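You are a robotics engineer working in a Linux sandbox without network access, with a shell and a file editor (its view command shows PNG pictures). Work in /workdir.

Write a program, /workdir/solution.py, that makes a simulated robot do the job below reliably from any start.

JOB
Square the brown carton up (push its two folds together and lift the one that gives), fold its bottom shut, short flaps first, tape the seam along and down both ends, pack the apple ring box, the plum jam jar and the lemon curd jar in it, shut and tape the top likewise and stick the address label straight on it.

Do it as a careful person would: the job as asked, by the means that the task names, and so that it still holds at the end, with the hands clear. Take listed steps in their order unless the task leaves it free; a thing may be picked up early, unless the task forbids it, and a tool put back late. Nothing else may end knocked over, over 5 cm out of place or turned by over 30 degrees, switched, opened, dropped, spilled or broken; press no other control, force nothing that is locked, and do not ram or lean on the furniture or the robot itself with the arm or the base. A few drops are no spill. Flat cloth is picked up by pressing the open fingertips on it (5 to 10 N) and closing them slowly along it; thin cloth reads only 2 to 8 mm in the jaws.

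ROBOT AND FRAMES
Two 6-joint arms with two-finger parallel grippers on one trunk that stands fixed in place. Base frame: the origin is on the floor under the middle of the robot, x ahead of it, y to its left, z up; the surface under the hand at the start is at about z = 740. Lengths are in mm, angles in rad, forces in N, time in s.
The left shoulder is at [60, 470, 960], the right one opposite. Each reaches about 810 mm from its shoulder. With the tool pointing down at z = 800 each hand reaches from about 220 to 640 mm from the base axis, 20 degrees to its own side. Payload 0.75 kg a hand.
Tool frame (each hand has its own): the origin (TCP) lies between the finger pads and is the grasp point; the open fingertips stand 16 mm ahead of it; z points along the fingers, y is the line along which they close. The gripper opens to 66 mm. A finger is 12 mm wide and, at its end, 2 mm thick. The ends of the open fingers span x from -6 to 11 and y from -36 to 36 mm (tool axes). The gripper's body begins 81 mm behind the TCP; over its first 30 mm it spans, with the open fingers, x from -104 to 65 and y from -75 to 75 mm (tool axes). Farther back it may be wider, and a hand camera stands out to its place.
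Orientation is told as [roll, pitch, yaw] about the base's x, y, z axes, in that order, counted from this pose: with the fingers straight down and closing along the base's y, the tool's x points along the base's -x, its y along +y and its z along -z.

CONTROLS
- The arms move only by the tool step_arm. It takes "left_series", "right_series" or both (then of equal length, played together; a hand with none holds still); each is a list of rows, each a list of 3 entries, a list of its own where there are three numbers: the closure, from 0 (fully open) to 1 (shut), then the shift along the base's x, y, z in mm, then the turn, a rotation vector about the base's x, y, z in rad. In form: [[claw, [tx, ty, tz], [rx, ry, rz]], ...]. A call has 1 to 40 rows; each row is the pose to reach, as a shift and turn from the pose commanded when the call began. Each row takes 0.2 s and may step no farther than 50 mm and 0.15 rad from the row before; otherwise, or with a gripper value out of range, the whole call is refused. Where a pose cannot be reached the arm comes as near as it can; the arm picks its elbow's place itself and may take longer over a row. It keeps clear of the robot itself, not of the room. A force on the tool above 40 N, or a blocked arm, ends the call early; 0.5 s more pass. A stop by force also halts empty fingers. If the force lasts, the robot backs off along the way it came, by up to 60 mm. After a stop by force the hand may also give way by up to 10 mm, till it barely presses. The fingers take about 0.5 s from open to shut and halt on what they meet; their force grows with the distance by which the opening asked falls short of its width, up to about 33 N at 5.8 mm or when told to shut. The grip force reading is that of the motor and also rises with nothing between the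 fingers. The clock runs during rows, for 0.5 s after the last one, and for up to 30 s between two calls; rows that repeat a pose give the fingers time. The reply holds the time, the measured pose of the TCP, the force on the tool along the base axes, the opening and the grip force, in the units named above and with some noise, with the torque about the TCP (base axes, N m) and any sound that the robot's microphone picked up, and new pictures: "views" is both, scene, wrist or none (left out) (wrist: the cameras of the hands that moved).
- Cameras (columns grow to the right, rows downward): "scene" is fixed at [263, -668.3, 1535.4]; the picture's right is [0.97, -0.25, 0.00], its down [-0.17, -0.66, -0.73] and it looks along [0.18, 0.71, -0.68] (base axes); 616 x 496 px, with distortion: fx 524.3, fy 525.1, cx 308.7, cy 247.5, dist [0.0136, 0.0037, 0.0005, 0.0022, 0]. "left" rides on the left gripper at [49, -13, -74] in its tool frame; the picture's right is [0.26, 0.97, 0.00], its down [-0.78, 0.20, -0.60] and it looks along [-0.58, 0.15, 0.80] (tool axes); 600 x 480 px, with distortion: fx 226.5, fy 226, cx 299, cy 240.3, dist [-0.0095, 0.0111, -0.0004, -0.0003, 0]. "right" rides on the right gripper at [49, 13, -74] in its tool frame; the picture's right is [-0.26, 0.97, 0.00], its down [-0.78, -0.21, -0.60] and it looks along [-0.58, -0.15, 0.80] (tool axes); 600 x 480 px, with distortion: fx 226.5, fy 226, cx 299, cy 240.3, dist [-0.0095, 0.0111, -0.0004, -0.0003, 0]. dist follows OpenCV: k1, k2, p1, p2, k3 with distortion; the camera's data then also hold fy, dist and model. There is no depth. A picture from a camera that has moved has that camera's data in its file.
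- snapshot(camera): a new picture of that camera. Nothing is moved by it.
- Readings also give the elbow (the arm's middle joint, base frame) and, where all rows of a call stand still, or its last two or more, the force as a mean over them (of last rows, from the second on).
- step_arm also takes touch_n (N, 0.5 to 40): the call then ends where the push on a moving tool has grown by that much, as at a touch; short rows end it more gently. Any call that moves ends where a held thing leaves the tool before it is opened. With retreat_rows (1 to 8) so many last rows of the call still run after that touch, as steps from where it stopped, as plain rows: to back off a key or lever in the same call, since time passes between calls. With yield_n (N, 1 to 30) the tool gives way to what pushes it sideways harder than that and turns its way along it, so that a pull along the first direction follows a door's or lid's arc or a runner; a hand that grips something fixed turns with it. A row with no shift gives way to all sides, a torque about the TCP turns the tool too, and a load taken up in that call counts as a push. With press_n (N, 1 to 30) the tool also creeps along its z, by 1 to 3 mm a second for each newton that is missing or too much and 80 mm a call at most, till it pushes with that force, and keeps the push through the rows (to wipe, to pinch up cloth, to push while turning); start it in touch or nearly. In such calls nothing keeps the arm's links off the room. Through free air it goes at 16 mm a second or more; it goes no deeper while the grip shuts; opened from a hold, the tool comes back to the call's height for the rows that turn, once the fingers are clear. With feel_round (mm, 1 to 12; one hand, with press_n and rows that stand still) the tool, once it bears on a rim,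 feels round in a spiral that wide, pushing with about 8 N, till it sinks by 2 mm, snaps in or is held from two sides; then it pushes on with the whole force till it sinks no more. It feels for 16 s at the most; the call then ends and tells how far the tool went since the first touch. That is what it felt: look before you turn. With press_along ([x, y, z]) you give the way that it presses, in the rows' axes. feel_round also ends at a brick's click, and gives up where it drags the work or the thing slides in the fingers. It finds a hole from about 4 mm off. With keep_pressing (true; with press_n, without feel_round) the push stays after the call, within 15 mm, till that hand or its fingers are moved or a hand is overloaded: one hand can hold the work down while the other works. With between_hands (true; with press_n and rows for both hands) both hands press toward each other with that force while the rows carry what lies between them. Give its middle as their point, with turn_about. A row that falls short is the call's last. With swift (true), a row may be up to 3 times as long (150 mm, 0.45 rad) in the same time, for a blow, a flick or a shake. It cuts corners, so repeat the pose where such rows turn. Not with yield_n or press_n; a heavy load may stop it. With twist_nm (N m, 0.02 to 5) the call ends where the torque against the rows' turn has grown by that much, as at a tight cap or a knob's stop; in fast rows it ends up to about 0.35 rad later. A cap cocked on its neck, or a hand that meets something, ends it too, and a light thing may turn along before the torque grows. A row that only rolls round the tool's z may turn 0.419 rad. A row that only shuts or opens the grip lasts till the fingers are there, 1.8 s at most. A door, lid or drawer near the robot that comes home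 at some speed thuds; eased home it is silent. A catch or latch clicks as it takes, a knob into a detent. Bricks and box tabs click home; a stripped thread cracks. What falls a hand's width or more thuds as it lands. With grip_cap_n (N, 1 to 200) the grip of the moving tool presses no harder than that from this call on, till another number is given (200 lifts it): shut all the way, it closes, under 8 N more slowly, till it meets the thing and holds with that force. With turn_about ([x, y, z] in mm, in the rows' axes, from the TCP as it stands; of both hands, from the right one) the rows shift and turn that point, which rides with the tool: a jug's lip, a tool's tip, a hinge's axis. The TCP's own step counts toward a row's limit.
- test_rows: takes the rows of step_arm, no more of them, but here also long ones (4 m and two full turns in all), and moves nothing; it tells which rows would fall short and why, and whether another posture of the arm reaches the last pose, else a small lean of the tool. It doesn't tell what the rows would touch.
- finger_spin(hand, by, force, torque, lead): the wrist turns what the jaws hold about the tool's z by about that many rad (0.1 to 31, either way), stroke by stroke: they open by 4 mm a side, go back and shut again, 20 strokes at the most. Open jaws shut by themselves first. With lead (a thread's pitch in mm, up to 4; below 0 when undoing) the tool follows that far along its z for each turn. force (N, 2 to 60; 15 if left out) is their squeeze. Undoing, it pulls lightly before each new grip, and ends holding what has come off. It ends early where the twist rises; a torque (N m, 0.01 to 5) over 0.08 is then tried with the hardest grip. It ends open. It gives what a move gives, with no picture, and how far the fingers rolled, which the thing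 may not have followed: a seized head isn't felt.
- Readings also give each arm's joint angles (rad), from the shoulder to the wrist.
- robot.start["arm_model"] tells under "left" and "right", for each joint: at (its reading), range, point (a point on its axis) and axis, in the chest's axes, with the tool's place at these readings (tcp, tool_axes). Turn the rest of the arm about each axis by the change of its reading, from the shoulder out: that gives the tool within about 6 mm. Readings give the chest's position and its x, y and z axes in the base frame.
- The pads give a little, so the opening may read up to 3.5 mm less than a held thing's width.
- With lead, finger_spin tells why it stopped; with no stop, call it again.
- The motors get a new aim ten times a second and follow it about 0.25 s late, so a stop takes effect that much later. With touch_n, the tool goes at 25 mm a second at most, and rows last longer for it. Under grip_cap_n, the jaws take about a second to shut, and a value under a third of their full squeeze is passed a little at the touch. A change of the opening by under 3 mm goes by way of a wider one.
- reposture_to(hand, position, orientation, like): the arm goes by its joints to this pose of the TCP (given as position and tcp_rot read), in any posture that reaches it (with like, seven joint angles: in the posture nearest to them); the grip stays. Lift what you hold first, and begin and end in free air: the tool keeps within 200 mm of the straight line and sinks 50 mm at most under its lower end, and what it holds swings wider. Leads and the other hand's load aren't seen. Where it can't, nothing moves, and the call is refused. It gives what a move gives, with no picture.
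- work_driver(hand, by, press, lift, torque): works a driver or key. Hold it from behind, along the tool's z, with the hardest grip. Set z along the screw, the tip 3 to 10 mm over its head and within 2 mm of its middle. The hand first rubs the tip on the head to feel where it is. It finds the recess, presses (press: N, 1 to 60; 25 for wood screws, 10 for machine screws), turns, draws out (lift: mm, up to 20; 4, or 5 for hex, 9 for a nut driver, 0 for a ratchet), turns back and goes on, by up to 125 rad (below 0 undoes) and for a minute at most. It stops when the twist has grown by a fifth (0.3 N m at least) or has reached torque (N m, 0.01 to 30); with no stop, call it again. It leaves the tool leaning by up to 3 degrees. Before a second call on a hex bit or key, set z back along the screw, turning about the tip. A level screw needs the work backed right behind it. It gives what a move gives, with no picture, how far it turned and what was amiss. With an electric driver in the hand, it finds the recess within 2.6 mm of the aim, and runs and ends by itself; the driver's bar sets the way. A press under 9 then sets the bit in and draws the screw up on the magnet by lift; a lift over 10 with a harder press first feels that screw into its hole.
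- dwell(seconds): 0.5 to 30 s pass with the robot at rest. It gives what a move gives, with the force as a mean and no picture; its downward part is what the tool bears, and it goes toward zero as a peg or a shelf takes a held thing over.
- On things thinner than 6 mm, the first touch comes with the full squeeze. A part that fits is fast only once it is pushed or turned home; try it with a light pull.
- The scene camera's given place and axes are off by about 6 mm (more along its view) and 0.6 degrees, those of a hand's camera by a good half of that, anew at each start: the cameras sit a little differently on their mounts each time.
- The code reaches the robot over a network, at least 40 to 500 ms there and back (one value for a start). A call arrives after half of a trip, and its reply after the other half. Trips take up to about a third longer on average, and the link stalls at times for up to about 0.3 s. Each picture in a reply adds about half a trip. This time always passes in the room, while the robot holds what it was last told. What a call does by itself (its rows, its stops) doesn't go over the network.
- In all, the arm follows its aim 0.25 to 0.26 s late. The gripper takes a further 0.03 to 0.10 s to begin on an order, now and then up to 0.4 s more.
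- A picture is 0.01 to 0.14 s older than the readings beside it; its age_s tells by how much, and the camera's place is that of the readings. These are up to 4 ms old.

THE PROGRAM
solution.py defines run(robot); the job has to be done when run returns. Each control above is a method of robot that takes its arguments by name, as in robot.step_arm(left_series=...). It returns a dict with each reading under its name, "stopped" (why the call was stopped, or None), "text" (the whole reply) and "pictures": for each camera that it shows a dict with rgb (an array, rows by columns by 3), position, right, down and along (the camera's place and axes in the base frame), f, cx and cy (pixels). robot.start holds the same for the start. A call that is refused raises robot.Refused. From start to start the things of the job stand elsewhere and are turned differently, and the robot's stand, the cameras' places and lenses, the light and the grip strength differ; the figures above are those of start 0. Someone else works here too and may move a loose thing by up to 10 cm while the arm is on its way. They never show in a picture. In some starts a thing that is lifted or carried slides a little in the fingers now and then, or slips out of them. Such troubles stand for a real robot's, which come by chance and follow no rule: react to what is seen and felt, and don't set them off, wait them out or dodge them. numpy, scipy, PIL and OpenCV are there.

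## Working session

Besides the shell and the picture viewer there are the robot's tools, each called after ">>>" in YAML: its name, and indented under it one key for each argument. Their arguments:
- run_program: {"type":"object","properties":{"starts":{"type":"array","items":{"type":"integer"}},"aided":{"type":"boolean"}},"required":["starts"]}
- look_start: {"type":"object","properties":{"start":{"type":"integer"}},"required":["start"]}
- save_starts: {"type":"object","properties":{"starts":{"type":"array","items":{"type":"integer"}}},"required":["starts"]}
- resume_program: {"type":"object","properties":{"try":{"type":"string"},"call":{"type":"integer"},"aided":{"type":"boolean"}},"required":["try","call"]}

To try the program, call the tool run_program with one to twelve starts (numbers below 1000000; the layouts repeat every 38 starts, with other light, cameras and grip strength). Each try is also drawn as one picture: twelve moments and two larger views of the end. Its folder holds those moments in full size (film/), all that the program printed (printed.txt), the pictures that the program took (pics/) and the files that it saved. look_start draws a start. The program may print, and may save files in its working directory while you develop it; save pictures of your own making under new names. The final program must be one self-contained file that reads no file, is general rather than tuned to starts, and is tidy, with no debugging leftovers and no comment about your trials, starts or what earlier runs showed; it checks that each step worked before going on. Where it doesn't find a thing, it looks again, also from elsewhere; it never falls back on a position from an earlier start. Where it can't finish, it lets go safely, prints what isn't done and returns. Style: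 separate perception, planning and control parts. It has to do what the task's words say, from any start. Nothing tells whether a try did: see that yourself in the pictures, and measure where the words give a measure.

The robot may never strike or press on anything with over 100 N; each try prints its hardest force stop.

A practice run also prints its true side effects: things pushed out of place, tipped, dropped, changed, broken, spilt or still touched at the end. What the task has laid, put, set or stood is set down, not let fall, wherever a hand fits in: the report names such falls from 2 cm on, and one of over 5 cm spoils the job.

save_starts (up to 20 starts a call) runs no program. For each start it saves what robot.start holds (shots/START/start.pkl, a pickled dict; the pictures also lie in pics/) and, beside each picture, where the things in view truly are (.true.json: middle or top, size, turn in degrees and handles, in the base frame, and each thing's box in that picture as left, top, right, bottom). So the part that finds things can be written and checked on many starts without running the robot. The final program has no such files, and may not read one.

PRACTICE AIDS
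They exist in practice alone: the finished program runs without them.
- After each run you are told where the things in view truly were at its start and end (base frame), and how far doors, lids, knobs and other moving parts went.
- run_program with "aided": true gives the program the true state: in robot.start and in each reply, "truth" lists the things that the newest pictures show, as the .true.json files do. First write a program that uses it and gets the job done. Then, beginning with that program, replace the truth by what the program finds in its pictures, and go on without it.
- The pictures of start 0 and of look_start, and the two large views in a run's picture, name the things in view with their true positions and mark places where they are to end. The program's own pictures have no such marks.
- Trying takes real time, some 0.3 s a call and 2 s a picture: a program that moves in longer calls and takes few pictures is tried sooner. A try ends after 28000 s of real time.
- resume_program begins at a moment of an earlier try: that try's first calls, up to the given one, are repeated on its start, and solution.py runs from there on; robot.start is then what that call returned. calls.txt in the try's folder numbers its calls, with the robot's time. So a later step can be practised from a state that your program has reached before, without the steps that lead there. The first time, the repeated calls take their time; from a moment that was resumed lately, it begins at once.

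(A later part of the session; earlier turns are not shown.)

View /workdir/data/081/115/film.png

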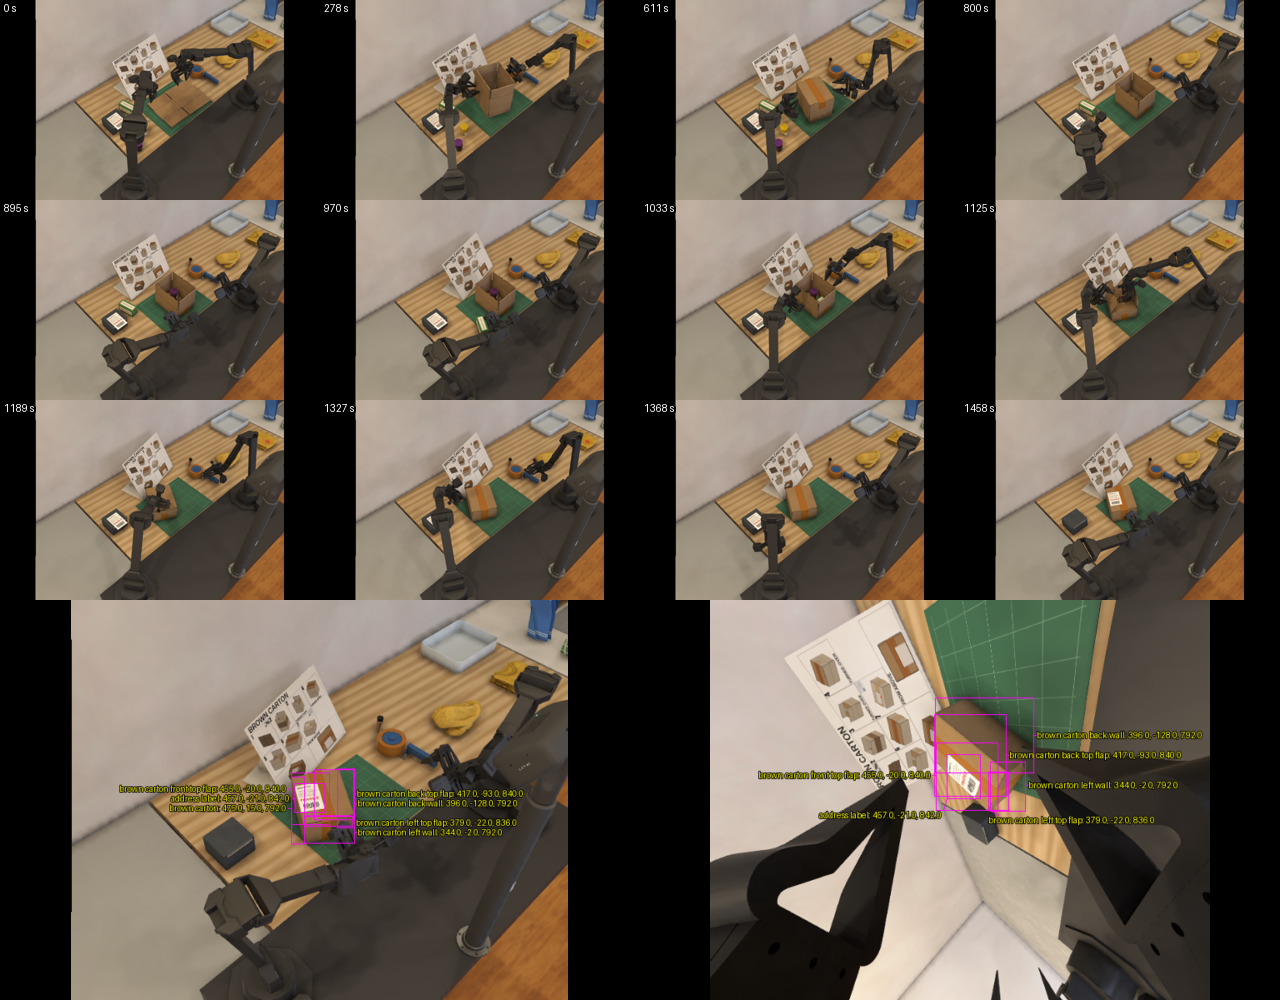

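```bash
cd /workdir; ls runs | tail -14; grep -n "tape the bottom" data/081/136/log.txt | head; W=170 tmp/L 081_start136 'tape the bottom' | head -75
```

```text
079_start94
080_start94
081_start115
081_start117
081_start119
081_start123
081_start124
081_start125
081_start126
081_start135
081_start136
081_start139
081_start141
081_start143
169:== 5 tape the bottom #197 t=407 real=875
== 5 tape the bottom #197 t=407 real=875
> tape #197 t=407
 > take_gun #197 t=407
 find #201 tape gun [541 -465 5] err [ 6.  -0.2  1.3] true [535 -465 4 769 0]
 #202 reach_for_:2321 l[345 -111 927] m[1 3 -5] F[1 -1 22] g66 r[512 -484 788] m[1 -0 -0] F[-3 0 2] g46
 find #204 tape gun [541 -465 6] err [ 5.8 -0.2  1.6] true [535 -465 4 769 0]
 #205 take_gun:2331 l[345 -111 927] m[1 3 -5] F[-0 -1 22] g66 r[513 -485 752] m[-0 1 0] F[-2 -0 2] g46
 #206 settle:1459 l[345 -111 927] m[1 3 -5] F[-1 -0 22] g66 r[513 -483 752] m[-1 -1 0] F[-2 0 1] g46
 #207 take_gun:2333 l[345 -111 927] m[1 3 -5] F[-0 -1 23] g66 r[515 -483 753] m[-2 -1 -0] F[-2 0 2] g22
 #208 take_gun:2335 l[345 -111 927] m[1 3 -5] F[-0 0 22] g66 r[512 -482 773] m[1 -3 5] F[4 -0 -9] g22
 in hand #209 (array([-1.3, -0.6, -1.6]), array([-0.2, -0.1,  0.4])) centre [-5 1 -1] roller w -0.9
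 #210 take_gun:2339 l[345 -111 927] m[1 3 -5] F[0 -0 22] g66 r[512 -481 819] m[1 -4 4] F[3 -0 -8] g22
 < take_gun True [372 -124 871 -21 90] bb=90 fb=90 lb=90 rb=90 bt=6 ft=5
 > run_tape #210 t=434
 in hand #213 (array([ 1. ,  0.4, -0. ]), array([-0.3, -0.4, -0.1])) centre [-2 -2 1] roller w 0.2
 carton #216 24 [374 -124 -21 -3] moved [-3 -6 1] err [ 1.7 -0.4  0.2] share 0.60 n 71 (1, S, O) bb=90 fb=90 lb=90 rb=90 bt=6 ft=5
 #217 run_tape:2420 l[345 -111 927] m[1 3 -5] F[1 -1 21] g66 r[539 -167 1032] m[2 1 5] F[7 2 -4] g22
 #218 roll_to:2390 l[345 -111 927] m[1 3 -5] F[0 1 22] g66 r[532 -164 1036] m[0 0 2] F[8 2 -4] g22
 #219 roll_to:2390 l[345 -111 927] m[2 3 -5] F[-0 -0 22] g66 r[508 -153 1040] m[-4 2 1] F[12 -0 -3] g23
 > roll_along #219 t=453   90 6
 ~220 [101 1 -36] F [6 1 -8] ax 2 0 rips 1
 ~221 [100 1 -26] F [7 1 -8] ax 2 0 rips 2
 ~222 [100 0 -18] F [6 0 -8] ax 2 0 rips 2
 ~223 [99 1 -8] F [6 2 -7] ax 2 0 rips 3
 ~224 [98 1 2] F [6 1 -8] ax 2 0 rips 3
 < roll_along ['rip', 'rip', 'rip'] [369 -124 872 -21 90] bb=90 fb=90 lb=90 rb=90 bt=6 ft=5
 #225 roll_to:2390 l[343 -112 927] m[4 5 -5] F[0 1 22] g66 r[519 -159 1101] m[3 -2 -4] F[-6 -2 -8] g22
 #226 roll_to:2390 l[343 -112 927] m[4 5 -5] F[-0 1 21] g66 r[519 -160 1109] m[-1 0 3] F[5 3 -4] g22
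 in hand #227 (array([ 0.6, -0.5,  1.7]), array([ 1.7, -1.1, -0.4])) centre [-2 -2 1] roller w 0.3
 #228 roll_to:2390 l[343 -112 927] m[4 5 -5] F[-0 0 22] g66 r[494 -152 1112] m[0 2 1] F[8 3 -1] g22
 #229 roll_to:2390 l[343 -112 927] m[3 4 -5] F[-1 0 21] g66 r[497 -152 1102] m[-1 -1 -5] F[3 -0 9] g22
 > roll_along #229 t=466   0 10
 ~230 [82 0 11] F [4 4 6] ax -0 0 rips 5
 ~231 [74 -0 11] F [4 3 6] ax 0 0 rips 6
 ~232 [70 0 11] F [5 3 6] ax -0 -0 rips 6
 ~233 [60 1 11] F [4 3 5] ax 0 0 rips 6
 ~234 [51 -0 11] F [4 4 6] ax -0 0 rips 7
 < roll_along ['rip', 'rip', 'rip'] [372 -123 871 -21 90] bb=90 fb=90 lb=90 rb=90 bt=5 ft=5
 > step_aside #234 t=473
 #235 step_aside:2408 l[342 -112 951] m[5 4 2] F[0 0 -3] g66 r[445 -132 1103] m[1 -0 -5] F[4 2 6] g22
 #236 step_aside:2410 l[387 -62 958] m[-0 -1 -3] F[0 -0 1] g0 r[445 -132 1103] m[1 -0 -5] F[4 1 6] g22
 #237 step_aside:2411 l[388 -64 928] m[-2 2 -7] F[1 -1 19] g0 r[444 -131 1103] m[2 -1 -4] F[4 2 5] g22
 < step_aside  [372 -122 871 -21 90] bb=90 fb=90 lb=90 rb=90 bt=5 ft=5
 > roll_along #237 t=479   0 10
 ~238 [43 -1 11] F [4 3 5] ax 0 0 rips 7
 ~239 [31 2 11] F [3 3 7] ax 0 -0 rips 8
 ~240 [21 0 11] F [3 5 7] ax -0 -0 rips 9
 ~241 [12 -1 11] F [3 4 6] ax -0 0 rips 9
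 ~242 [5 -1 11] F [2 4 6] ax 0 0 rips 9
 ~243 [-5 -0 11] F [2 4 6] ax -0 0 rips 9
 ~244 [-15 -1 10] F [3 3 5] ax -0 0 rips 9
 ~245 [-25 0 11] F [2 4 6] ax -0 0 rips 9
 ~246 [-33 -0 10] F [2 4 6] ax 0 0 rips 9
 ~247 [-43 -1 10] F [2 4 6] ax 0 0 rips 9
 ~248 [-54 1 11] F [1 4 5] ax 0 -0 rips 9
 ~249 [-60 -1 10] F [2 4 6] ax -0 0 rips 9
 ~250 [-72 -1 10] F [2 5 5] ax -0 0 rips 9
 txt #251 heard: snap
 ~251 [-81 0 10] F [3 4 8] ax -0 -0 rips 9
 ~252 [-91 -0 10] F [1 4 4] ax -0 0 rips 9
 ~253 [-100 -0 10] F [1 4 4] ax -0 0 rips 9
 < roll_along ['rip', 'rip', 'snap'] [379 -104 868 -21 89] bb=90 fb=90 lb=90 rb=90 bt=-7 ft=5
 #254 roll_to:2390 l[388 -63 925] m[-1 1 -4] F[1 1 19] g0 r[242 -54 1095] m[3 0 4] F[0 -0 -2] g22
 #255 roll_to:2390 l[388 -63 925] m[-1 1 -4] F[0 0 19] g0 r[187 -34 1079] m[-9 6 0] F[1 -2 -4] g22
 #256 roll_to:2390 l[388 -63 925] m[-1 1 -4] F[0 0 17] g0 r[145 -17 1030] m[-4 3 -1] F[2 -4 -4] g22
 in hand #257 (array([ 0.4,  0.8, -0.7]), array([-1.3,  1.2,  0.7])) centre [-4 -0 1] roller w 1.4
 #258 roll_to:2390 l[388 -63 925] m[-2 1 -4] F[1 0 17] g0 r[165 -23 1032] m[-0 1 6] F[-7 7 -6] g22
 > roll_along #258 t=514   -90 6
 ~259 [-110 1 -15] F [-5 1 -1] ax -2 -1 rips 9
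 ~260 [-109 -0 -24] F [-7 0 -2] ax -2 -1 rips 9
 ~261 [-109 -0 -32] F [-6 1 -1] ax -2 -1 rips 9
 ~262 [-109 -0 -43] F [-6 0 -2] ax -2 -1 rips 9
 ~263 [-108 2 -50] F [-6 1 -1] ax -2 -1 rips 9
 < roll_along [] [384 -106 869 -21 89] bb=90 fb=90 lb=90 rb=90 bt=-2 ft=5
 #264 roll_to:2390 l[388 -63 925] m[-2 1 -4] F[0 1 18] g0 r[189 -32 1011] m[-4 1 -0] F[-5 7 -6] g23
```

```bash
cd /workdir; W=150 tmp/L 081_start136 '#264 ' | grep -v "^ ~\|take_gun:\|settle\|reach_for_\|find #\|lower" | cut -c1-150 | awk 'NR<=400' | grep -n "carton #\|< roll_along\|< run_tape\|txt\|Stop\|Unreach\|step_aside\|Trouble" | head -60; grep -n "^ROLLER\|^GUN_GRIP" -A1 src/*.py; grep -n "def gun_axes" -A8 src/4_plan.py
```

```text
6: < run_tape False [385 -106 869 -21 89] bb=90 fb=90 lb=90 rb=90 bt=-2 ft=5
19: carton #301 24 [386 -108 -18 -3] moved [13 16 3] err [ 1.2 -1.4  1. ] share 0.59 n 86 (1, S, O) bb=90 fb=90 lb=90 rb=90 bt=-2 ft=18
24: < roll_along ['rip', 'rip'] [380 -100 868 -20 88] bb=89 fb=90 lb=90 rb=90 bt=-2 ft=21 lt=-2
31: < roll_along ['rip', 'rip'] [355 -94 868 -26 88] bb=89 fb=90 lb=90 rb=90 bt=-2 ft=21 lt=-6
32: > step_aside #319 t=621
33: < step_aside  [355 -94 868 -26 88] bb=89 fb=90 lb=90 rb=90 bt=-2 ft=21 lt=-6
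35: txt #331 heard: snap
36: < roll_along ['snap'] [326 -70 863 -38 87] bb=89 fb=90 lb=90 rb=90 bt=-2 ft=32 lt=-6
43: < roll_along [] [326 -70 863 -38 87] bb=89 fb=90 lb=90 rb=90 bt=-2 ft=33 lt=-6
49: < run_tape False [326 -70 863 -38 87] bb=89 fb=90 lb=90 rb=90 bt=-2 ft=33 lt=-6
62: carton #384 24 [401 -132 -25 -3] moved [14 -24 -8] err [ 75.  -61.5  12.3] share 0.24 n 41 (1, S, O) bb=89 fb=90 lb=90 rb=90 ft=33 lt=-6
63: carton #384 45 [393 -72 -6 -5] moved [7 36 12] err [67.4 -1.2 32.2] share 0.28 n 38 (1, S, O) bb=89 fb=90 lb=90 rb=90 ft=33 lt=-6
68: < roll_along [] [326 -70 863 -38 87] bb=89 fb=90 lb=90 rb=90 ft=33 lt=-6
75: < roll_along [] [326 -70 863 -38 87] bb=89 fb=90 lb=90 rb=90 ft=33 lt=-6
77: < run_tape False [326 -70 863 -38 87] bb=89 fb=90 lb=90 rb=90 ft=33 lt=-6
90: carton #434 24 [400 -132 -25 -3] moved [14 -24 -8] err [ 75.2 -60.8  12.3] share 0.24 n 41 (1, S, O) bb=88 fb=90 lb=90 rb=90 ft=33 lt=-6
91: carton #434 45 [393 -68 -6 -5] moved [6 40 11] err [67.6  2.6 31.5] share 0.26 n 36 (1, S, O) bb=88 fb=90 lb=90 rb=90 ft=33 lt=-6
96: < roll_along [] [325 -71 863 -38 87] bb=88 fb=90 lb=90 rb=90 ft=33 lt=-6
103: < roll_along [] [325 -71 863 -38 87] bb=88 fb=90 lb=90 rb=90 ft=33 lt=-6
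105: < run_tape False [325 -71 863 -38 87] bb=88 fb=90 lb=90 rb=90 ft=33 lt=-6
118: carton #486 24 [400 -133 -26 -3] moved [14 -25 -8] err [ 75.4 -61.1  12. ] share 0.23 n 41 (1, S, O) bb=88 fb=90 lb=90 rb=90 ft=33 lt=-6
119: carton #486 45 [392 -68 -6 -5] moved [6 40 12] err [67.2  3.6 31.7] share 0.26 n 35 (1, S, O) bb=88 fb=90 lb=90 rb=90 ft=33 lt=-6
124: < roll_along [] [325 -72 863 -38 87] bb=87 fb=90 lb=90 rb=90 ft=33 lt=-6
131: < roll_along [] [325 -72 863 -38 87] bb=87 fb=90 lb=90 rb=90 ft=33 lt=-6
133: < run_tape False [325 -72 863 -38 87] bb=87 fb=90 lb=90 rb=90 ft=33 lt=-6
146: carton #536 24 [403 -130 -25 -4] moved [17 -22 -8] err [ 78.3 -58.7  12.4] share 0.28 n 48 (1, S, O) bb=87 fb=90 lb=90 rb=90 ft=33 lt=-6
147: carton #536 45 [406 -71 -10 -7] moved [20 37 7] err [81.2  0.3 27.4] share 0.41 n 57 (1, S, O) bb=87 fb=90 lb=90 rb=90 ft=33 lt=-6
152: < roll_along [] [325 -72 863 -38 87] bb=87 fb=90 lb=90 rb=90 ft=33 lt=-6
159: < roll_along [] [325 -72 863 -38 87] bb=87 fb=90 lb=90 rb=90 ft=33 lt=-6
src/2_things.py:51:ROLLER = vec(139, -50.5, 0)    # the gun's axes: along the handle, away from the roller's side, across
src/2_things.py-52-KINDS = {    # patches: colour, weight, middle and size on the thing's top
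--
src/4_plan.py:365:GUN_GRIP = Pose(vec(-41, -16, -6), lean(X, 45) @ turn(Z, 180))    # the tool in the gun's frame
src/4_plan.py-366-
391:def gun_axes(carton, slant):
392-    """The gun's axes for taping toward the robot, with the handle slanted from the upright."""
393-    along = turn(carton.n, slant) @ -Z
394-    return np.column_stack([along, np.cross(-carton.n, along), -carton.n])
395-
396-
397-def label_grip(free_end, u, pitch, aside):
398-    """Pose that pinches the free end of a label that points along u; the hand comes from aside."""
399-    flat = turn(Z, aside) @ lean(u, 90) @ turn(Z, -90)
```

```bash
cd /workdir; cat src/3_route.py; sed -n 1,260p src/4_plan.py
```

```text
# =============================================================================
# Planning: routes
# =============================================================================

REACH = vec(500, 450, 350, 200, 200, 110)    # mm of hand travel for a rad of each joint
STRAIGHT_WRIST = 0.22                        # nearer to a straight wrist, poses are shunned
PLATFORM = slab(-300, 195, -600, 600, 835)


class Space:
    """Clearance of one arm's postures from boxes and from the other arm."""

    def __init__(self, chain, hand_balls, boxes, other=None):
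        self.chain, self.hand_balls, self.boxes, self.other = chain, hand_balls, boxes, other

    def among(self, boxes):
        """The same arm among other boxes, with the other arm out of the way."""
        return Space(self.chain, self.hand_balls, boxes)

    def clearance(self, postures):
        middles, radii = self.chain.balls(postures, self.hand_balls)
        foot = box(level(self.chain.shoulder, 900), (170, 170, 210))
        clear = np.minimum((distances(middles[:, 7:], foot) - radii[7:]).min(axis=1),
                           (2.8 - np.atleast_2d(postures)[:, 2]) * 200)
        for thing in [PLATFORM] + self.boxes:
            clear = np.minimum(clear, (distances(middles, thing) - radii).min(axis=1))
        if self.other is not None:
            apart = np.linalg.norm(middles[:, :, None] - self.other[0], axis=3)
            clear = np.minimum(clear, (apart - radii[:, None] - self.other[1] - 10).min(axis=(1, 2)))
        return clear

    def allows(self, poses, margin, flipped=False):
        """Whether the arm can follow straight lines through poses with that much to spare."""
        postures = trace(self.chain, poses, flipped)
        return postures is not None and self.clearance(postures).min() >= margin

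    def route(self, start, end, margin, seed=0):
        """Postures to pass; the margin tapers off toward ends that have less."""
        at_ends = np.minimum(self.clearance(np.array([start, end])) - 1, margin)

        def free(a, b):
            line = np.linspace(a, b, 2 + int(length([a, b]) / 12))
            needed = [c + 0.12 * np.linalg.norm((line - q) * REACH, axis=1)
                      for c, q in zip(at_ends, (start, end))]
            return (self.clearance(line) >= np.minimum(margin, np.minimum(*needed))).all()

        if free(start, end):
            return [end]
        random = np.random.default_rng(seed)
        for spread in (50, 100, 160, 240, 300):
            shares = random.choice([0, 0, 0.25, 0.5, 0.75, 1, 1], (160, 1))
            vias = start + (end - start) * shares + random.normal(size=(160, 6)) * spread / REACH
            vias = [q for q, c in zip(vias, self.clearance(vias))
                    if c > margin and self.chain.room(q) > 0.15 and abs(q[4]) > STRAIGHT_WRIST
                    and (q[4] * start[4] > 0 or q[4] * end[4] > 0)]
            ways = [[start, a, b, end] for a, b in itertools.product(
                [q for q in vias if free(start, q)], [q for q in vias if free(q, end)])]
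            for way in sorted(ways, key=length)[:120]:
                if np.count_nonzero(np.diff(np.sign([q[4] for q in way]))) < 2 and free(*way[1:3]):
                    return way[2:] if way[1] is way[2] else way[1:]
        raise Unreachable("no free route")


def length(postures):
    return sum(norm((a - b) * REACH) for a, b in zip(postures, postures[1:]))


def trace(chain, poses, flipped, step=25):
    """Postures along straight lines through poses, or None if the arm cannot follow them."""
    line = poses[:1]
    for a, b in zip(poses, poses[1:]):
        count = 1 + int(max(norm(b.p - a.p), 150 * norm(spin_of(b.R @ a.R.T))) / step)
        line += [between(a, b, (i + 1) / count) for i in range(count)]
    postures = []
    for pose in line:
        q = chain.solve(pose, flipped)
        if (chain.room(q) < 0.05 or abs(q[4]) < STRAIGHT_WRIST
                or (postures and np.abs(q - postures[-1]).max() > 1)):
            return None
        postures.append(q)
    return np.array(postures)


# =============================================================================
# Planning: poses
# =============================================================================

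EYE = vec(49, 0, -74)    # a hand's camera, tool frame


def viewpoint(eye, target, roll):
    """Pose that shows the target in the half of the picture that the fingers leave free."""
    z = unit(target - eye)
    y = unit(np.cross(heading(roll), z))
    R = np.column_stack([np.cross(y, z), y, z]) @ turn(Y, 10)
    return Pose(eye - R @ EYE, R)


def viewpoints(space, target, distance, tilts, sides=range(0, 360, 30), flipped=False):
    """Reachable, free postures that look at a target from several sides: (posture, pose)."""
    found = []
    for tilt, side, roll in itertools.product(tilts, sides, range(0, 360, 30)):
        eye = target + distance * (heading(side) * sin(tilt) + Z * cos(tilt))
        pose = viewpoint(eye, target, roll)
        q = space.chain.solve(pose, flipped)
        if space.chain.room(q) > 0.12 and abs(q[4]) > 0.4:
            found.append((q, pose))
    clear = space.clearance(np.array([q for q, _ in found])) if found else []
    return [option for option, c in zip(found, clear) if c > 35]


def varied(options, start, count):
    """Some of the options (posture, pose) that differ the most, in a short order."""
    chosen = [min(options, key=lambda o: length([o[0], start]))]
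    while len(chosen) < count:
        chosen.append(max(options, key=lambda o: min(norm((o[0] - c[0]) * (3, 3, 3, 1.2, 1.5, 0.7))
                                                     for c in chosen)))
    return min(itertools.permutations(chosen), key=lambda way: length([start] + [q for q, _ in way]))


class Scene:
    """What is known of the table: the mat, the loose things' places (x, y, yaw) and the carton."""

    def __init__(self, mat):
        self.mat, self.places, self.carton = mat, {}, None

    @property
    def edge(self):
        """The table's near edge."""
        return self.mat[0] - 202

    def region(self, name):
        """The middle and the half width of the part of the table where a thing belongs."""
        side = {FLAT_CARTON: 0, GUN: -1}.get(name, 1)
        return self.mat + Y * 330 * side, 230 if side > 0 else 160

    def spot(self, rolls):
        """Place (x, y, yaw) where the hands can work on the carton, clear of the goods on the table.

        For taping it is turned, which keeps the right wrist from coming straight.
        """
        if not any(name in self.places for name in GOODS):
            return vec(430, -55, -30)
        return vec(max(392, self.edge + 72), *((-120, 0), (-125, -18), (-120, 0), (-145, 0))[rolls])

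    @property
    def furniture(self):
        x, y, _ = self.mat
        leaflet = turn(Y, 36)
        return [slab(self.edge, 1000, -1200, y + 495, MAT), slab(self.edge, 1000, -1200, y - 430, 830),
                Box(vec(x + 205, y, TABLE) + leaflet @ vec(60, 0, 165), vec(60, 300, 165), leaflet)]

    def solids(self, *without):
        """Boxes round everything but the named things."""
        things = [part for name, place in self.places.items() if name not in without
                  for part in (gun_parts(place) if name == GUN else [solid(name, place)])]
        return self.furniture + things + ([self.carton.solid] if self.carton and "carton" not in without else [])


def gone(name, before, after):
    """How far a thing has gone from one place to another; a degree counts as a millimetre."""
    turned = wrapped(after[2] - before[2], 180) if len(KINDS[name].yaws) > 1 else 0
    return norm(np.r_[after[:2] - before[:2], turned])


def solid(name, place):
    length, width, height = KINDS[name].size
    if name == LABEL:
        return box(level(place, 777.5) + heading(place[2]) * 14, (142, 120, 75), place[2])
    return box(level(place, TABLE + height / 2), (length, width, height), place[2])


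def gun_parts(place):
    gun = lying_gun(place)
    return [box(gun.p + gun.R @ middle, size, place[2]) for middle, size in
            ((vec(34, 10, -2), (100, 100, 54)), (vec(110, -32, -2), (84, 62, 54)), (vec(-88, -16, -7), (136, 24, 42)))]


def footprint(thing):
    """Points round and in the base of an upright box."""
    grid = [np.linspace(-half, half, 2 + int(half / 10)) for half in thing.half[:2]]
    return level(thing.centre, MAT + 5) + np.array(list(itertools.product(*grid, [0]))) @ thing.R.T


def apart(thing, others):
    return min((distances(footprint(thing), other).min() for other in others), default=999)


def left_at_fold(p, u, tilt):
    """Pose of the left hand behind its fold, with the lower of its cameras over the carton."""
    R = lean(u, tilt) @ turn(Z, 180)
    return tip(p - R[:, 0] * 2 * FINGERTIP[0], R)


def at_folds(place, back, height):
    """Poses of the left and right hands behind the flat carton's folds."""
    middle, u = level(place, MAT + height), heading(place[2])
    return (left_at_fold(middle - u * (185 + back), u, 14), tip(middle + u * (185 + back), lean(-u, 40)))


def on_flat_carton(place, height, toward):
    """Poses of the fingertips on the flat carton; to turn it, the left hand helps, leaning toward a heading."""
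    middle, u = level(place, 754 + height), heading(place[2])
    if toward is None:
        return {RIGHT: tip(middle, lean(-u, 12))}
    return {LEFT: tip(middle - u * 140, lean(heading(toward), 42)), RIGHT: tip(middle + u * 110, lean(-u, 12))}


def swept(space, poses):
    """Balls (x, y, z, radius) that an arm fills along poses, or None if it is not free to go there."""
    postures = trace(space.chain, poses, False)
    if postures is None or space.clearance(postures).min() < 4:
        return None
    middles, radii = space.chain.balls(postures, space.hand_balls)
    return np.column_stack([np.vstack(middles), np.tile(radii, len(postures))])


def squaring_room(scene, spaces, place, reach):
    """Balls that the flat carton there and the hands at its folds fill, or None if it is no place for that."""
    flat, points = solid(FLAT_CARTON, place), footprint(solid(FLAT_CARTON, place))
    if (points[:, 0].min() < 205 or place[0] < scene.edge + 80 or apart(flat, spaces[LEFT].boxes) < 12
            or norm(FLAT * (at_folds(place, 0, 0)[0].p - spaces[LEFT].chain.shoulder)) > reach):
        return None
    room = [np.column_stack([points, np.full(len(points), 10)])]
    for hand, high, low in zip(HANDS, at_folds(place, 16, 40), at_folds(place, 6, -3)):
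        room.append(swept(spaces[hand], [high, low]))
        if room[-1] is None:
            return None
    return np.vstack(room)


def hinders(name, place, room, margin):
    return (distances(room[:, :3], solid(name, place)) - room[:, 3]).min() < margin


Squaring = namedtuple("Squaring", "place toward room hindering")


def squarings(scene, spaces, place, reach):
    """The ways to get the flat carton to a place and square it there."""
    now = scene.places[FLAT_CARTON]
    rooms = []
    for spare in [ZERO] if place is now else [vec(8, -8, 0), vec(-8, 8, 0)]:
        rooms.append(squaring_room(scene, spaces, place + spare, reach))
        if rooms[-1] is None:
            return
    for toward in [None] if place[2] == now[2] else (-60, -45, -75, -30, -90):
        way = [on_flat_carton(at, height, toward) for at, height in ((now, 40), (now, 0), (place, 0))]
        hands = [] if toward is None else [swept(spaces[hand], [step[hand] for step in way]) for hand in HANDS]
        if all(balls is not None for balls in hands):
            room = np.vstack(rooms + hands)
            yield Squaring(place, toward, room, [name for name in GOODS if hinders(name, scene.places[name], room, 3)
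                                                 or in_the_way(scene, name, scene.places[name])])


def plan_squaring(scene, spaces, reach):
    """The way to square the carton within a reach of the left arm that takes the least moving, or None."""
    def effort(place):
        return 0 if place is now else 50 + 0.25 * norm((place - now) * (1, 1, 3)) + 40 * (place[2] != now[2])

    now, best, least = scene.places[FLAT_CARTON], None, np.inf
    spaces = {hand: space.among(scene.solids(FLAT_CARTON, *GOODS)[1:]) for hand, space in spaces.items()}
    yaws = [now[2]] + [yaw for yaw in (-82, -90, -98) if abs(yaw - now[2]) > 5]
    options = [vec(*place) for place in itertools.product(range(340, 500, 20), range(-310, 30, 12), yaws)]
    for place in [now] + sorted(options, key=effort):
        if effort(place) >= least:
            break
        for plan in squarings(scene, spaces, place, reach):
            if effort(place) + 110 * len(plan.hindering) < least:
                best, least = plan, effort(place) + 110 * len(plan.hindering)
    return best


def squeezing(crease, u, opened, rocked, tilts):
    """Poses at the folds, and the line between them, for a carton that rocks on a crease."""
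    left = crease + 210 * (-u * cos(rocked) + Z * sin(rocked))
    right = crease + 160 * (u * cos(opened - rocked) + Z * sin(opened - rocked))
    line = unit(right - left)
    return left_at_fold(left - line * 5, u, tilts[0]), tip(right + line * 4 + Z, lean(-u, tilts[1])), line


def clamping(middle, yaw, roll, half_gap, tilt):
    """Poses of both hands at the long walls; at a roll of 0 the fingertips are side by side."""
    R = turn(Z, yaw) @ turn(Y, roll)
    return {hand: tip(middle + R[:, 1] * half_gap * side, R @ lean(-Y * side, tilt))
            for hand, side in zip(HANDS, (1, -1))}


def steeper_between(a, b):
    """A pose half way, steep enough for the wrist to stay bent."""
    p, R = between(a, b, 0.5)
    return Pose(p, turn(unit(np.cross(Z, R[:, 2])), 18) @ R)


def behind_flap(crease, inward, radius, angle):
    """Point just outside a flap that is folded inward by an angle."""
    return crease + radius * (Z * cos(angle) + inward * sin(angle)) - 4 * (inward * cos(angle) - Z * sin(angle))


def at_near_flap(carton, angle):
    """Pose of the shut left hand behind the near short flap."""
    crease = carton.rim - carton.e * carton.LONG - carton.n * 20 - Z * 4
    return tip(behind_flap(crease, carton.e, 55, angle), lean(heading(carton.yaw - 15), 56) @ turn(Z, -30))


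def at_far_flap(carton, angle, radius=71):
    """Pose of the open right hand with its farther finger behind the far short flap."""
    R = turn(carton.e, np.interp(angle, (20, 60), (20, 10))) @ lean(-carton.n, 0)
    point = behind_flap(carton.rim + carton.e * carton.LONG - carton.n * 20 - Z * 4, -carton.e, radius, angle)
    return tip(point - carton.e * 33 - R[:, 0] * FINGERTIP[0], R)


def at_left_flap(carton, angle, radius):
    """Pose of the open left hand with its upper finger behind the left long flap."""
    R = lean(heading(carton.yaw - 72), 48) @ turn(Z, -90)
    point = behind_flap(carton.rim + carton.n * 82 - carton.e * 16, -carton.n, radius, angle)
    return tip(point - R[:, 1] * np.sign(R[2, 1]) * 34 - R[:, 0] * FINGERTIP[0], R)


Hold = namedtuple("Hold", "tilt along cant")    # the hand's lean, its place along the box, its lean sideways
PACKING_HOLD = Hold(24, 22, 0)
HOLDS = [Hold(tilt, along, cant) for cant in (0, 12, -12, 22, -22)
         for tilt, along in ((24, 0), (24, -34), (34, -34), (44, -34))]


def grasp(name, place, toward, hold):
    """Pose that grips one of the goods by its top, leaning toward a heading."""
    R = turn(heading(toward), hold.cant) @ lean(heading(toward), hold.tilt)
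    top = level(place, KINDS[name].top) + heading(toward) * hold.along * (name == APPLES)
    return Pose(top - Z * 8 - R[:, 0] * FINGERTIP[0], R)


def grasp_headings(scene, space, name, place, hold, margin=3):
    """Headings with which a hand can take a thing up or set it down, the most reachable first."""
    def crowding(toward):
        postures = trace(space.chain, [moved(grasp(name, place, toward, hold), Z * z) for z in (0, 70)], False)
        if postures is None:
            return None
        clear = space.clearance(postures).min()
        spare = min(space.chain.room(q) for q in postures)
        return None if clear < margin else -min(clear, 25) - 100 * min(spare, 0.3) + 5 * abs(postures[0, 5])
```

```bash
cd /workdir; grep -n "def steeper_between" -A8 src/*.py; grep -c "" data/0*/*/log.txt | wc -l; grep -l "lost what\|Slipped" data/0*/*/log.txt; grep -h "lost what\|Slipped\|txt .*slip\|txt .*left the" data/07*/*/log.txt data/08*/*/log.txt | cut -c1-160 | head -20
```

```text
src/4_plan.py:208:def steeper_between(a, b):
src/4_plan.py-209-    """A pose half way, steep enough for the wrist to stay bent."""
src/4_plan.py-210-    p, R = between(a, b, 0.5)
src/4_plan.py-211-    return Pose(p, turn(unit(np.cross(Z, R[:, 2])), 18) @ R)
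src/4_plan.py-212-
src/4_plan.py-213-
src/4_plan.py-214-def behind_flap(crease, inward, radius, angle):
src/4_plan.py-215-    """Point just outside a flap that is folded inward by an angle."""
src/4_plan.py-216-    return crease + radius * (Z * cos(angle) + inward * sin(angle)) - 4 * (inward * cos(angle) - Z * sin(angle))
46
   txt #313 stopped in row 17 (right hand): the held thing left the tool; the commanded pose is now the measured one
   txt #57 stopped in row 9 (left hand): the held thing left the tool; the commanded pose is now the measured one
   txt #257 stopped in row 8 (right hand): the held thing left the tool; the commanded pose is now the measured one
   txt #271 stopped in row 5 (right hand): the held thing left the tool; the commanded pose is now the measured one
   txt #449 stopped in row 10 (left hand): the held thing left the tool; the commanded pose is now the measured one
   txt #290 stopped in row 5 (right hand): the held thing left the tool; the commanded pose is now the measured one
   txt #514 stopped in row 8 (left hand): the held thing left the tool; the commanded pose is now the measured one
   txt #491 stopped in row 5 (left hand): the held thing left the tool; the commanded pose is now the measured one
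```

```bash
cd /workdir; for f in $(grep -l "left the tool" data/07*/*/log.txt data/08*/*/log.txt); do echo "## $f"; grep -n "^== \|left the tool" $f | grep -B1 "left the tool" | cut -c1-90; grep -B3 -A2 "left the tool" $f | grep -v "^ *T \|txt" | cut -c1-170; tail -2 $(dirname $f)/printed.txt | cut -c1-150; done; sed -n 260,362p src/4_plan.py; sed -n 45,85p src/2_things.py
```

```text
## data/072/51/log.txt
216:== 5 tape the bottom #236 t=520 real=1182
299:   txt #313 stopped in row 17 (right hand): the held thing left the tool; the commande
 < run_tape True [376 -134 871 -19 90] bb=90 fb=90 lb=90 rb=90 bt=2 lw=88
 > put_gun_back #310 t=662
     in hand #311 (array([1.3, 3.5, 3.4]), array([-4.2, -1.2,  2.7])) centre [-1 3 -5] roller w -3.4
       #315 tape:2239 l[383 -13 993] m[2 -1 -2] F[-1 2 -0] g0 r[447 -522 856] m[0 0 0] F[1 0 -2] g46
       #316 tape:2240 l[383 -13 993] m[2 -1 -2] F[-1 1 0] g0 r[449 -524 908] m[-1 2 -2] F[-0 -1 -4] g46
## data/072/70/log.txt
11:== 1 make room for the carton #39 t=98 real=251
31:   txt #57 stopped in row 9 (left hand): the held thing left the tool; the commanded po
       #54 transfer:1802 l[451 70 794] m[-0 1 -5] F[-0 -1 2] g66 r[170 -222 1028] m[2 3 -2] F[1 0 -0] g66
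       #55 transfer:1803 l[451 71 793] m[-0 1 -5] F[-1 0 4] g48 r[170 -222 1028] m[2 3 -2] F[-1 0 0] g66
       #56 transfer:1808 l[449 72 815] m[2 -1 3] F[0 -0 -6] g48 r[170 -222 1029] m[2 3 -2] F[0 0 -0] g66
       #58 carry:1836 l[419 116 894] m[0 0 0] F[-3 3 0] g0 r[170 -222 1029] m[2 3 -2] F[-0 1 1] g66
       #59 transfer:1813 l[419 116 894] m[-0 0 -0] F[-2 2 0] g66 r[170 -222 1029] m[2 3 -2] F[0 -0 -1] g66
## data/077/104/log.txt
218:== 5 tape the bottom #245 t=584 real=1146
231:   txt #257 stopped in row 8 (right hand): the held thing left the tool; the commanded
       #256 take_gun:2294 l[351 -127 928] m[1 2 -5] F[1 -0 24] g66 r[468 -572 818] m[2 -0 5] F[3 -1 -9] g22
 < take_gun True [378 -135 871 -19 90] bb=90 fb=90 lb=90 rb=90 bt=2 ft=3 lw=88
 > run_tape #256 t=610
       #259 tape:2259 l[352 -128 931] m[-0 4 -9] F[1 -2 4] g66 r[537 -536 877] m[1 1 1] F[1 -0 1] g46
       #260 tape:2260 l[352 -128 932] m[-0 4 -9] F[0 -1 4] g66 r[534 -535 918] m[4 0 9] F[1 1 -3] g46
## data/077/109/log.txt
168:== 5 tape the bottom #197 t=437 real=892
250:   txt #271 stopped in row 5 (right hand): the held thing left the tool; the commanded
 > put_gun_back #266 t=562
     in hand #267 (array([0.2, 2.4, 2.5]), array([-4.4, -1.7,  2.6])) centre [0 5 -3] roller w -1.9
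     in hand #270 (array([-2. , -3. ,  2.3]), array([ 4.3, -3.9, -2.9])) centre [1 0 -2] roller w -2.6
       #272 put_gun_ba:2324 l[385 5 991] m[1 -2 -1] F[0 -0 0] g0 r[441 -623 774] m[0 0 0] F[-0 0 -0] g0
       #273 tape:2259 l[385 5 991] m[1 -2 -1] F[-1 -0 1] g0 r[440 -623 774] m[0 -0 0] F[1 -0 0] g46
## data/081/119/log.txt
281:== 8 pack the goods #312 t=633 real=1259
413:   txt #449 stopped in row 10 (left hand): the held thing left the tool; the commanded
       #446 transfer:1842 l[308 327 789] m[0 -1 -1] F[1 -1 2] g66 r[174 -220 1029] m[-2 1 -2] F[-1 1 -0] g66
       #447 transfer:1843 l[308 327 789] m[1 -1 -1] F[-2 -0 4] g48 r[174 -220 1029] m[-2 1 -2] F[-0 1 -0] g66
       #448 transfer:1848 l[310 325 821] m[-2 1 -3] F[2 -1 -5] g48 r[174 -220 1029] m[-2 1 -2] F[-0 1 -0] g66
       #450 carry:1876 l[311 253 890] m[0 0 0] F[4 -2 -1] g0 r[174 -220 1029] m[-2 1 -2] F[0 -1 -1] g66
       #451 transfer:1853 l[309 254 889] m[1 -1 1] F[2 -1 -1] g66 r[174 -220 1029] m[-2 1 -2] F[-1 0 0] g66
FAIL 8 #600 the plum jam jar is not to be seen pack_goods:1912/move:1889/transfer:1833/reach_for:1819/look_again:1765/search:1753/require:1655
## data/081/123/log.txt
196:== 5 tape the bottom #216 t=482 real=984
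278:   txt #290 stopped in row 5 (right hand): the held thing left the tool; the commanded
--
346:== 8 pack the goods #376 t=808 real=1538
479:   txt #514 stopped in row 8 (left hand): the held thing left the tool; the commanded 
 > put_gun_back #285 t=611
     in hand #286 (array([2.2, 4. , 1.5]), array([-3.5,  0.4,  5.4])) centre [-1 2 -4] roller w -4.5
     in hand #289 (array([-1.4, -4.4,  0.7]), array([ 3.7, -0.7, -5.8])) centre [1 1 -0] roller w -1.3
       #291 put_gun_ba:2369 l[383 3 993] m[-1 0 -2] F[2 -2 -0] g0 r[513 -503 782] m[0 0 0] F[0 1 1] g0
       #292 tape:2304 l[383 3 992] m[-1 0 -2] F[1 -1 0] g0 r[513 -499 782] m[0 -4 0] F[-3 3 5] g46
--
       #511 transfer:1842 l[559 77 780] m[1 1 1] F[0 0 2] g66 r[173 -221 1028] m[-0 2 -1] F[-0 1 -0] g66
       #512 transfer:1843 l[559 78 780] m[1 0 1] F[-3 1 4] g48 r[173 -221 1028] m[-0 2 -1] F[-1 1 0] g66
       #513 transfer:1848 l[560 77 806] m[1 1 4] F[3 -2 -5] g48 r[173 -221 1028] m[-0 2 -1] F[-0 0 0] g66
       #515 carry:1876 l[529 77 893] m[0 0 0] F[-6 4 -0] g0 r[173 -221 1028] m[-0 2 -1] F[-1 1 -0] g66
       #516 transfer:1853 l[529 78 891] m[0 -1 2] F[-5 5 0] g66 r[173 -221 1028] m[-0 2 -1] F[-0 1 -0] g66
done
## data/081/143/log.txt
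319:== 8 pack the goods #353 t=784 real=1516
452:   txt #491 stopped in row 5 (left hand): the held thing left the tool; the commanded 
     find #488 lemon curd jar [594 71 0] err [-2.4 -0.5  0. ] true [596 71 121 775 0]
       #489 transfer:1842 l[601 64 790] m[0 1 -2] F[-1 0 2] g65 r[173 -221 1027] m[-1 2 -1] F[-1 1 -0] g66
       #490 transfer:1843 l[601 64 790] m[-0 1 -1] F[-6 5 2] g48 r[173 -221 1027] m[-1 2 -1] F[-1 2 -0] g66
       #492 transfer:1848 l[602 64 824] m[0 0 0] F[-4 2 -0] g0 r[173 -221 1027] m[-1 2 -1] F[-0 2 0] g66
       #493 transfer:1853 l[602 64 823] m[-0 0 1] F[3 -3 2] g66 r[173 -221 1027] m[-1 2 -1] F[0 1 0] g66
done
        return None if clear < margin else -min(clear, 25) - 100 * min(spare, 0.3) + 5 * abs(postures[0, 5])

    space = space.among(scene.solids(name))
    headings = place[2] + vec(0, 180) if name == APPLES else range(-180, 180, 20)
    scores = {toward: crowding(toward) for toward in headings}
    return sorted((toward for toward in scores if scores[toward] is not None), key=scores.get)


def in_the_way(scene, name, place):
    """Whether a thing there would hinder the work on the carton."""
    x, y, _ = scene.spot(0)
    return apart(solid(name, place), [slab(x - 150, x + 215, -900, y + 122, 900)]) < 0


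def free_places(scene, name, margin):
    """Places on the table for one of the goods, out of the way and with room round them for the fingers."""
    others = scene.solids(name)[2:]
    xs, ys = np.arange(max(scene.edge + 45, 270), 640, 20), np.arange(30, scene.mat[1] + 456, 12)
    for place in itertools.product(xs, ys, range(-90, 90, 30) if name == APPLES else [0]):
        thing = solid(name, place)
        corners = footprint(thing)
        if (corners[:, 0].min() > scene.edge + 12 and corners[:, 1].max() < scene.mat[1] + 483
                and not in_the_way(scene, name, place) and apart(thing, others) > 15 + margin):
            yield vec(*place)


Move = namedtuple("Move", "name hand hold start_heading place end_heading")


def plan_move(scene, spaces, name, places, margin):
    """How one hand can take one of the goods to the first of some places that allows it, or None."""
    ways = [(hand, hold, grasp_headings(scene, spaces[hand], name, scene.places[name], hold, margin))
            for hold in HOLDS if name == APPLES or not hold.cant for hand in HANDS]
    ways = [way for way in ways if way[2]][:6]
    for place in places if ways else ():
        for hand, hold, starts in ways:
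            ends = grasp_headings(scene, spaces[hand], name, place, hold._replace(cant=0), max(margin, -3))
            if ends:
                return Move(name, hand, hold, starts[0], place, ends[0])
    return None


def plan_parking(scene, spaces, name, margin, room=None):
    """A move that takes one of the goods out of the carton's way and of a room, toward the robot."""
    def cost(place):
        return (0.3 * norm((place - scene.places[name])[:2]) + 0.3 * place[0]
                + abs(footprint(solid(name, place))[:, 1].min() - 90))

    return plan_move(scene, spaces, name, (place for place in sorted(free_places(scene, name, margin), key=cost)
                                           if room is None or not hinders(name, place, room, 8)), margin)


def plan_shunting(scene, spaces, name, margin, room=None):
    """A move that takes one of the goods farther from where the right hand can park another."""
    def away(place):
        return place[1] + 0.5 * abs(place[0] - scene.edge - 70)

    places = sorted(free_places(scene, name, margin), key=away, reverse=True)
    return plan_move(scene, spaces, name, (
        place for place in places if away(place) > away(scene.places[name]) + 30
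        and (room is None or not hinders(name, place, room, 8))), margin)


def first_move(scene, spaces, choices, *more):
    """The first move that one of some (planner, name) finds; if none does, the fingers may pass closer by."""
    plans = (planner(scene, spaces, name, margin, *more) for margin in (3, -4, -11) for planner, name in choices)
    return next((plan for plan in plans if plan), None)


def plan_room(scene, half_shut, opened):
    """A way to square the carton and the move that must come first, if any, given the hands' spaces."""
    for reach in 618, 640:    # the farther out, the less strength the left arm has to lift its fold
        plan = plan_squaring(scene, half_shut, reach)
        if plan and not plan.hindering:
            return plan, None
        move = plan and first_move(scene, opened, [(plan_parking, name) for name in plan.hindering] + [
            (plan_shunting, name) for name in GOODS if name not in plan.hindering], plan.room)
        if move:
            return plan, move
    now = scene.places[FLAT_CARTON]
    for aside in 30, 0, -15:    # the right hand alone can draw it to where the left one reaches it
        place = vec(max(380, scene.edge + 95), now[1] + aside, now[2])
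        if norm(place - now) > 20 and apart(solid(FLAT_CARTON, place), scene.solids(FLAT_CARTON)[1:]) > 12:
            return Squaring(place, None, None, []), None
    raise Trouble("no room can be made to square the carton")


def plan_relay(scene, spaces, name, margin):
    """A move that brings one of the goods to where the right hand, with some to spare, can take it."""
    places = sorted(free_places(scene, name, margin), key=lambda place: norm(place[:2] - (310, 60)))
    return plan_move(scene, spaces, name, (
        place for place in places if place[0] < 480 and place[1] < 170
        and all(grasp_headings(scene, spaces[RIGHT], name, place + d, PACKING_HOLD)
                for d in (ZERO, vec(5, 5, 5), vec(0, -5, -5)))), margin)


def in_carton(carton, name, end, side, inward, height):
    """Pose over a thing's place in the carton, tilted so that the hand passes the flaps."""
    tilt = turn(carton.n, -11 * end)
    R = tilt @ lean(carton.n * side, 24)
    resting = 749 + (KINDS[name].size[2] - 8) * cos(11) + 26 * sin(11)
    return Pose(level(carton.middle, resting + height) + carton.e * (34 - inward) * end + carton.n * 35 * side
                - R[:, 0] * FINGERTIP[0], R)
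                circle(0, 0, 810, 24.3, 3))


APPLES, JAM, CURD = GOODS = ("apple ring box", "plum jam jar", "lemon curd jar")
FLAT_CARTON, GUN, LABEL, STUCK_LABEL = "flat carton", "tape gun", "address label", "stuck label"
GUN_HEIGHT = 769.5
ROLLER = vec(139, -50.5, 0)    # the gun's axes: along the handle, away from the roller's side, across
KINDS = {    # patches: colour, weight, middle and size on the thing's top
    JAM: jar("purple"),
    CURD: jar("yellow"),
    APPLES: Kind((115, 50, 62), 802, range(-90, 90, 6),
                 [("pale", 0.5, 0, 0, 98, 26), ("green", -0.3, 0, 0, 98, 26),
                  ("green", 0.3, 0, 21, 112, 7), ("green", 0.3, 0, -21, 112, 7)],
                 np.vstack([rectangle(-57, 57, -24.5, 24.5, 802), rectangle(-52, 52, -15.5, 15.5, 802)])),
    LABEL: Kind((114, 76, 75), 815, range(-66, 67, 6),
                [("pale", 0.5, 0, 0, 110, 72), ("dark", 0.2, 70, 0, 18, 100),
                 ("dark", 0.15, 26, 49, 100, 14), ("dark", 0.15, 26, -49, 100, 14)],
                rectangle(-57, 57, -38, 38, 815, 4)),
    STUCK_LABEL: Kind((114, 76, 0), 843, range(-90, 90, 6),
                      [("pale", 1.5, 0, 0, 110, 72), ("pale", -0.9, 0, 0, 134, 96)], rectangle(-57, 57, -38, 38, 843, 4)),
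    GUN: Kind((307, 125, 58), 792, range(-180, 180, 6),
              [("blue", 0.5, 34, 10, 50, 50), ("blue", 0.5, -90, -16, 116, 16)],
              np.vstack([circle(34, 10, 793.7, 53.6), circle(34, 10, 793.7, 36.2), circle(139, -50.5, 794.8, 12),
                         rectangle(-154.4, -26, -26.4, -5.6, 783.1, 4)])),
    FLAT_CARTON: Kind((370, 256, 13), 752, range(-138, -41, 3), [],
                      np.vstack([dotted((x0, y0 * side, z), (x1, y1 * side, z)) for side in (1, -1)
                                 for x0, y0, x1, y1, z in (
                                     (-187, 0, -187, 44, 751), (187, 0, 187, 48, 754),
                                     (-183, 50, -183, 124, 751), (183, 52, 183, 128, 755),
                                     (-183, 124, -28, 124, 753), (-22, 128, 183, 128, 755),
                                     (-27.5, 50, -27.5, 124, 754), (-22.5, 52, -22.5, 128, 755))])),
}


def from_above(views, z, middle, half, grain):
    """The tints on a level square, as a mean over the views, and the points that they belong to."""
    steps = np.arange(-half, half + 1, grain)
    points = level(middle, z) + steps[:, None, None] * X + steps[None, :, None] * Y
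    sums, weights = {}, 0
    for view in views:
        uv = np.float32(view.project(points))tail: cannot open 'data/072/51/printed.txt' for reading: No such file or directory
tail: cannot open 'data/072/70/printed.txt' for reading: No such file or directory
tail: cannot open 'data/077/104/printed.txt' for reading: No such file or directory
tail: cannot open 'data/077/109/printed.txt' for reading: No such file or directory
```

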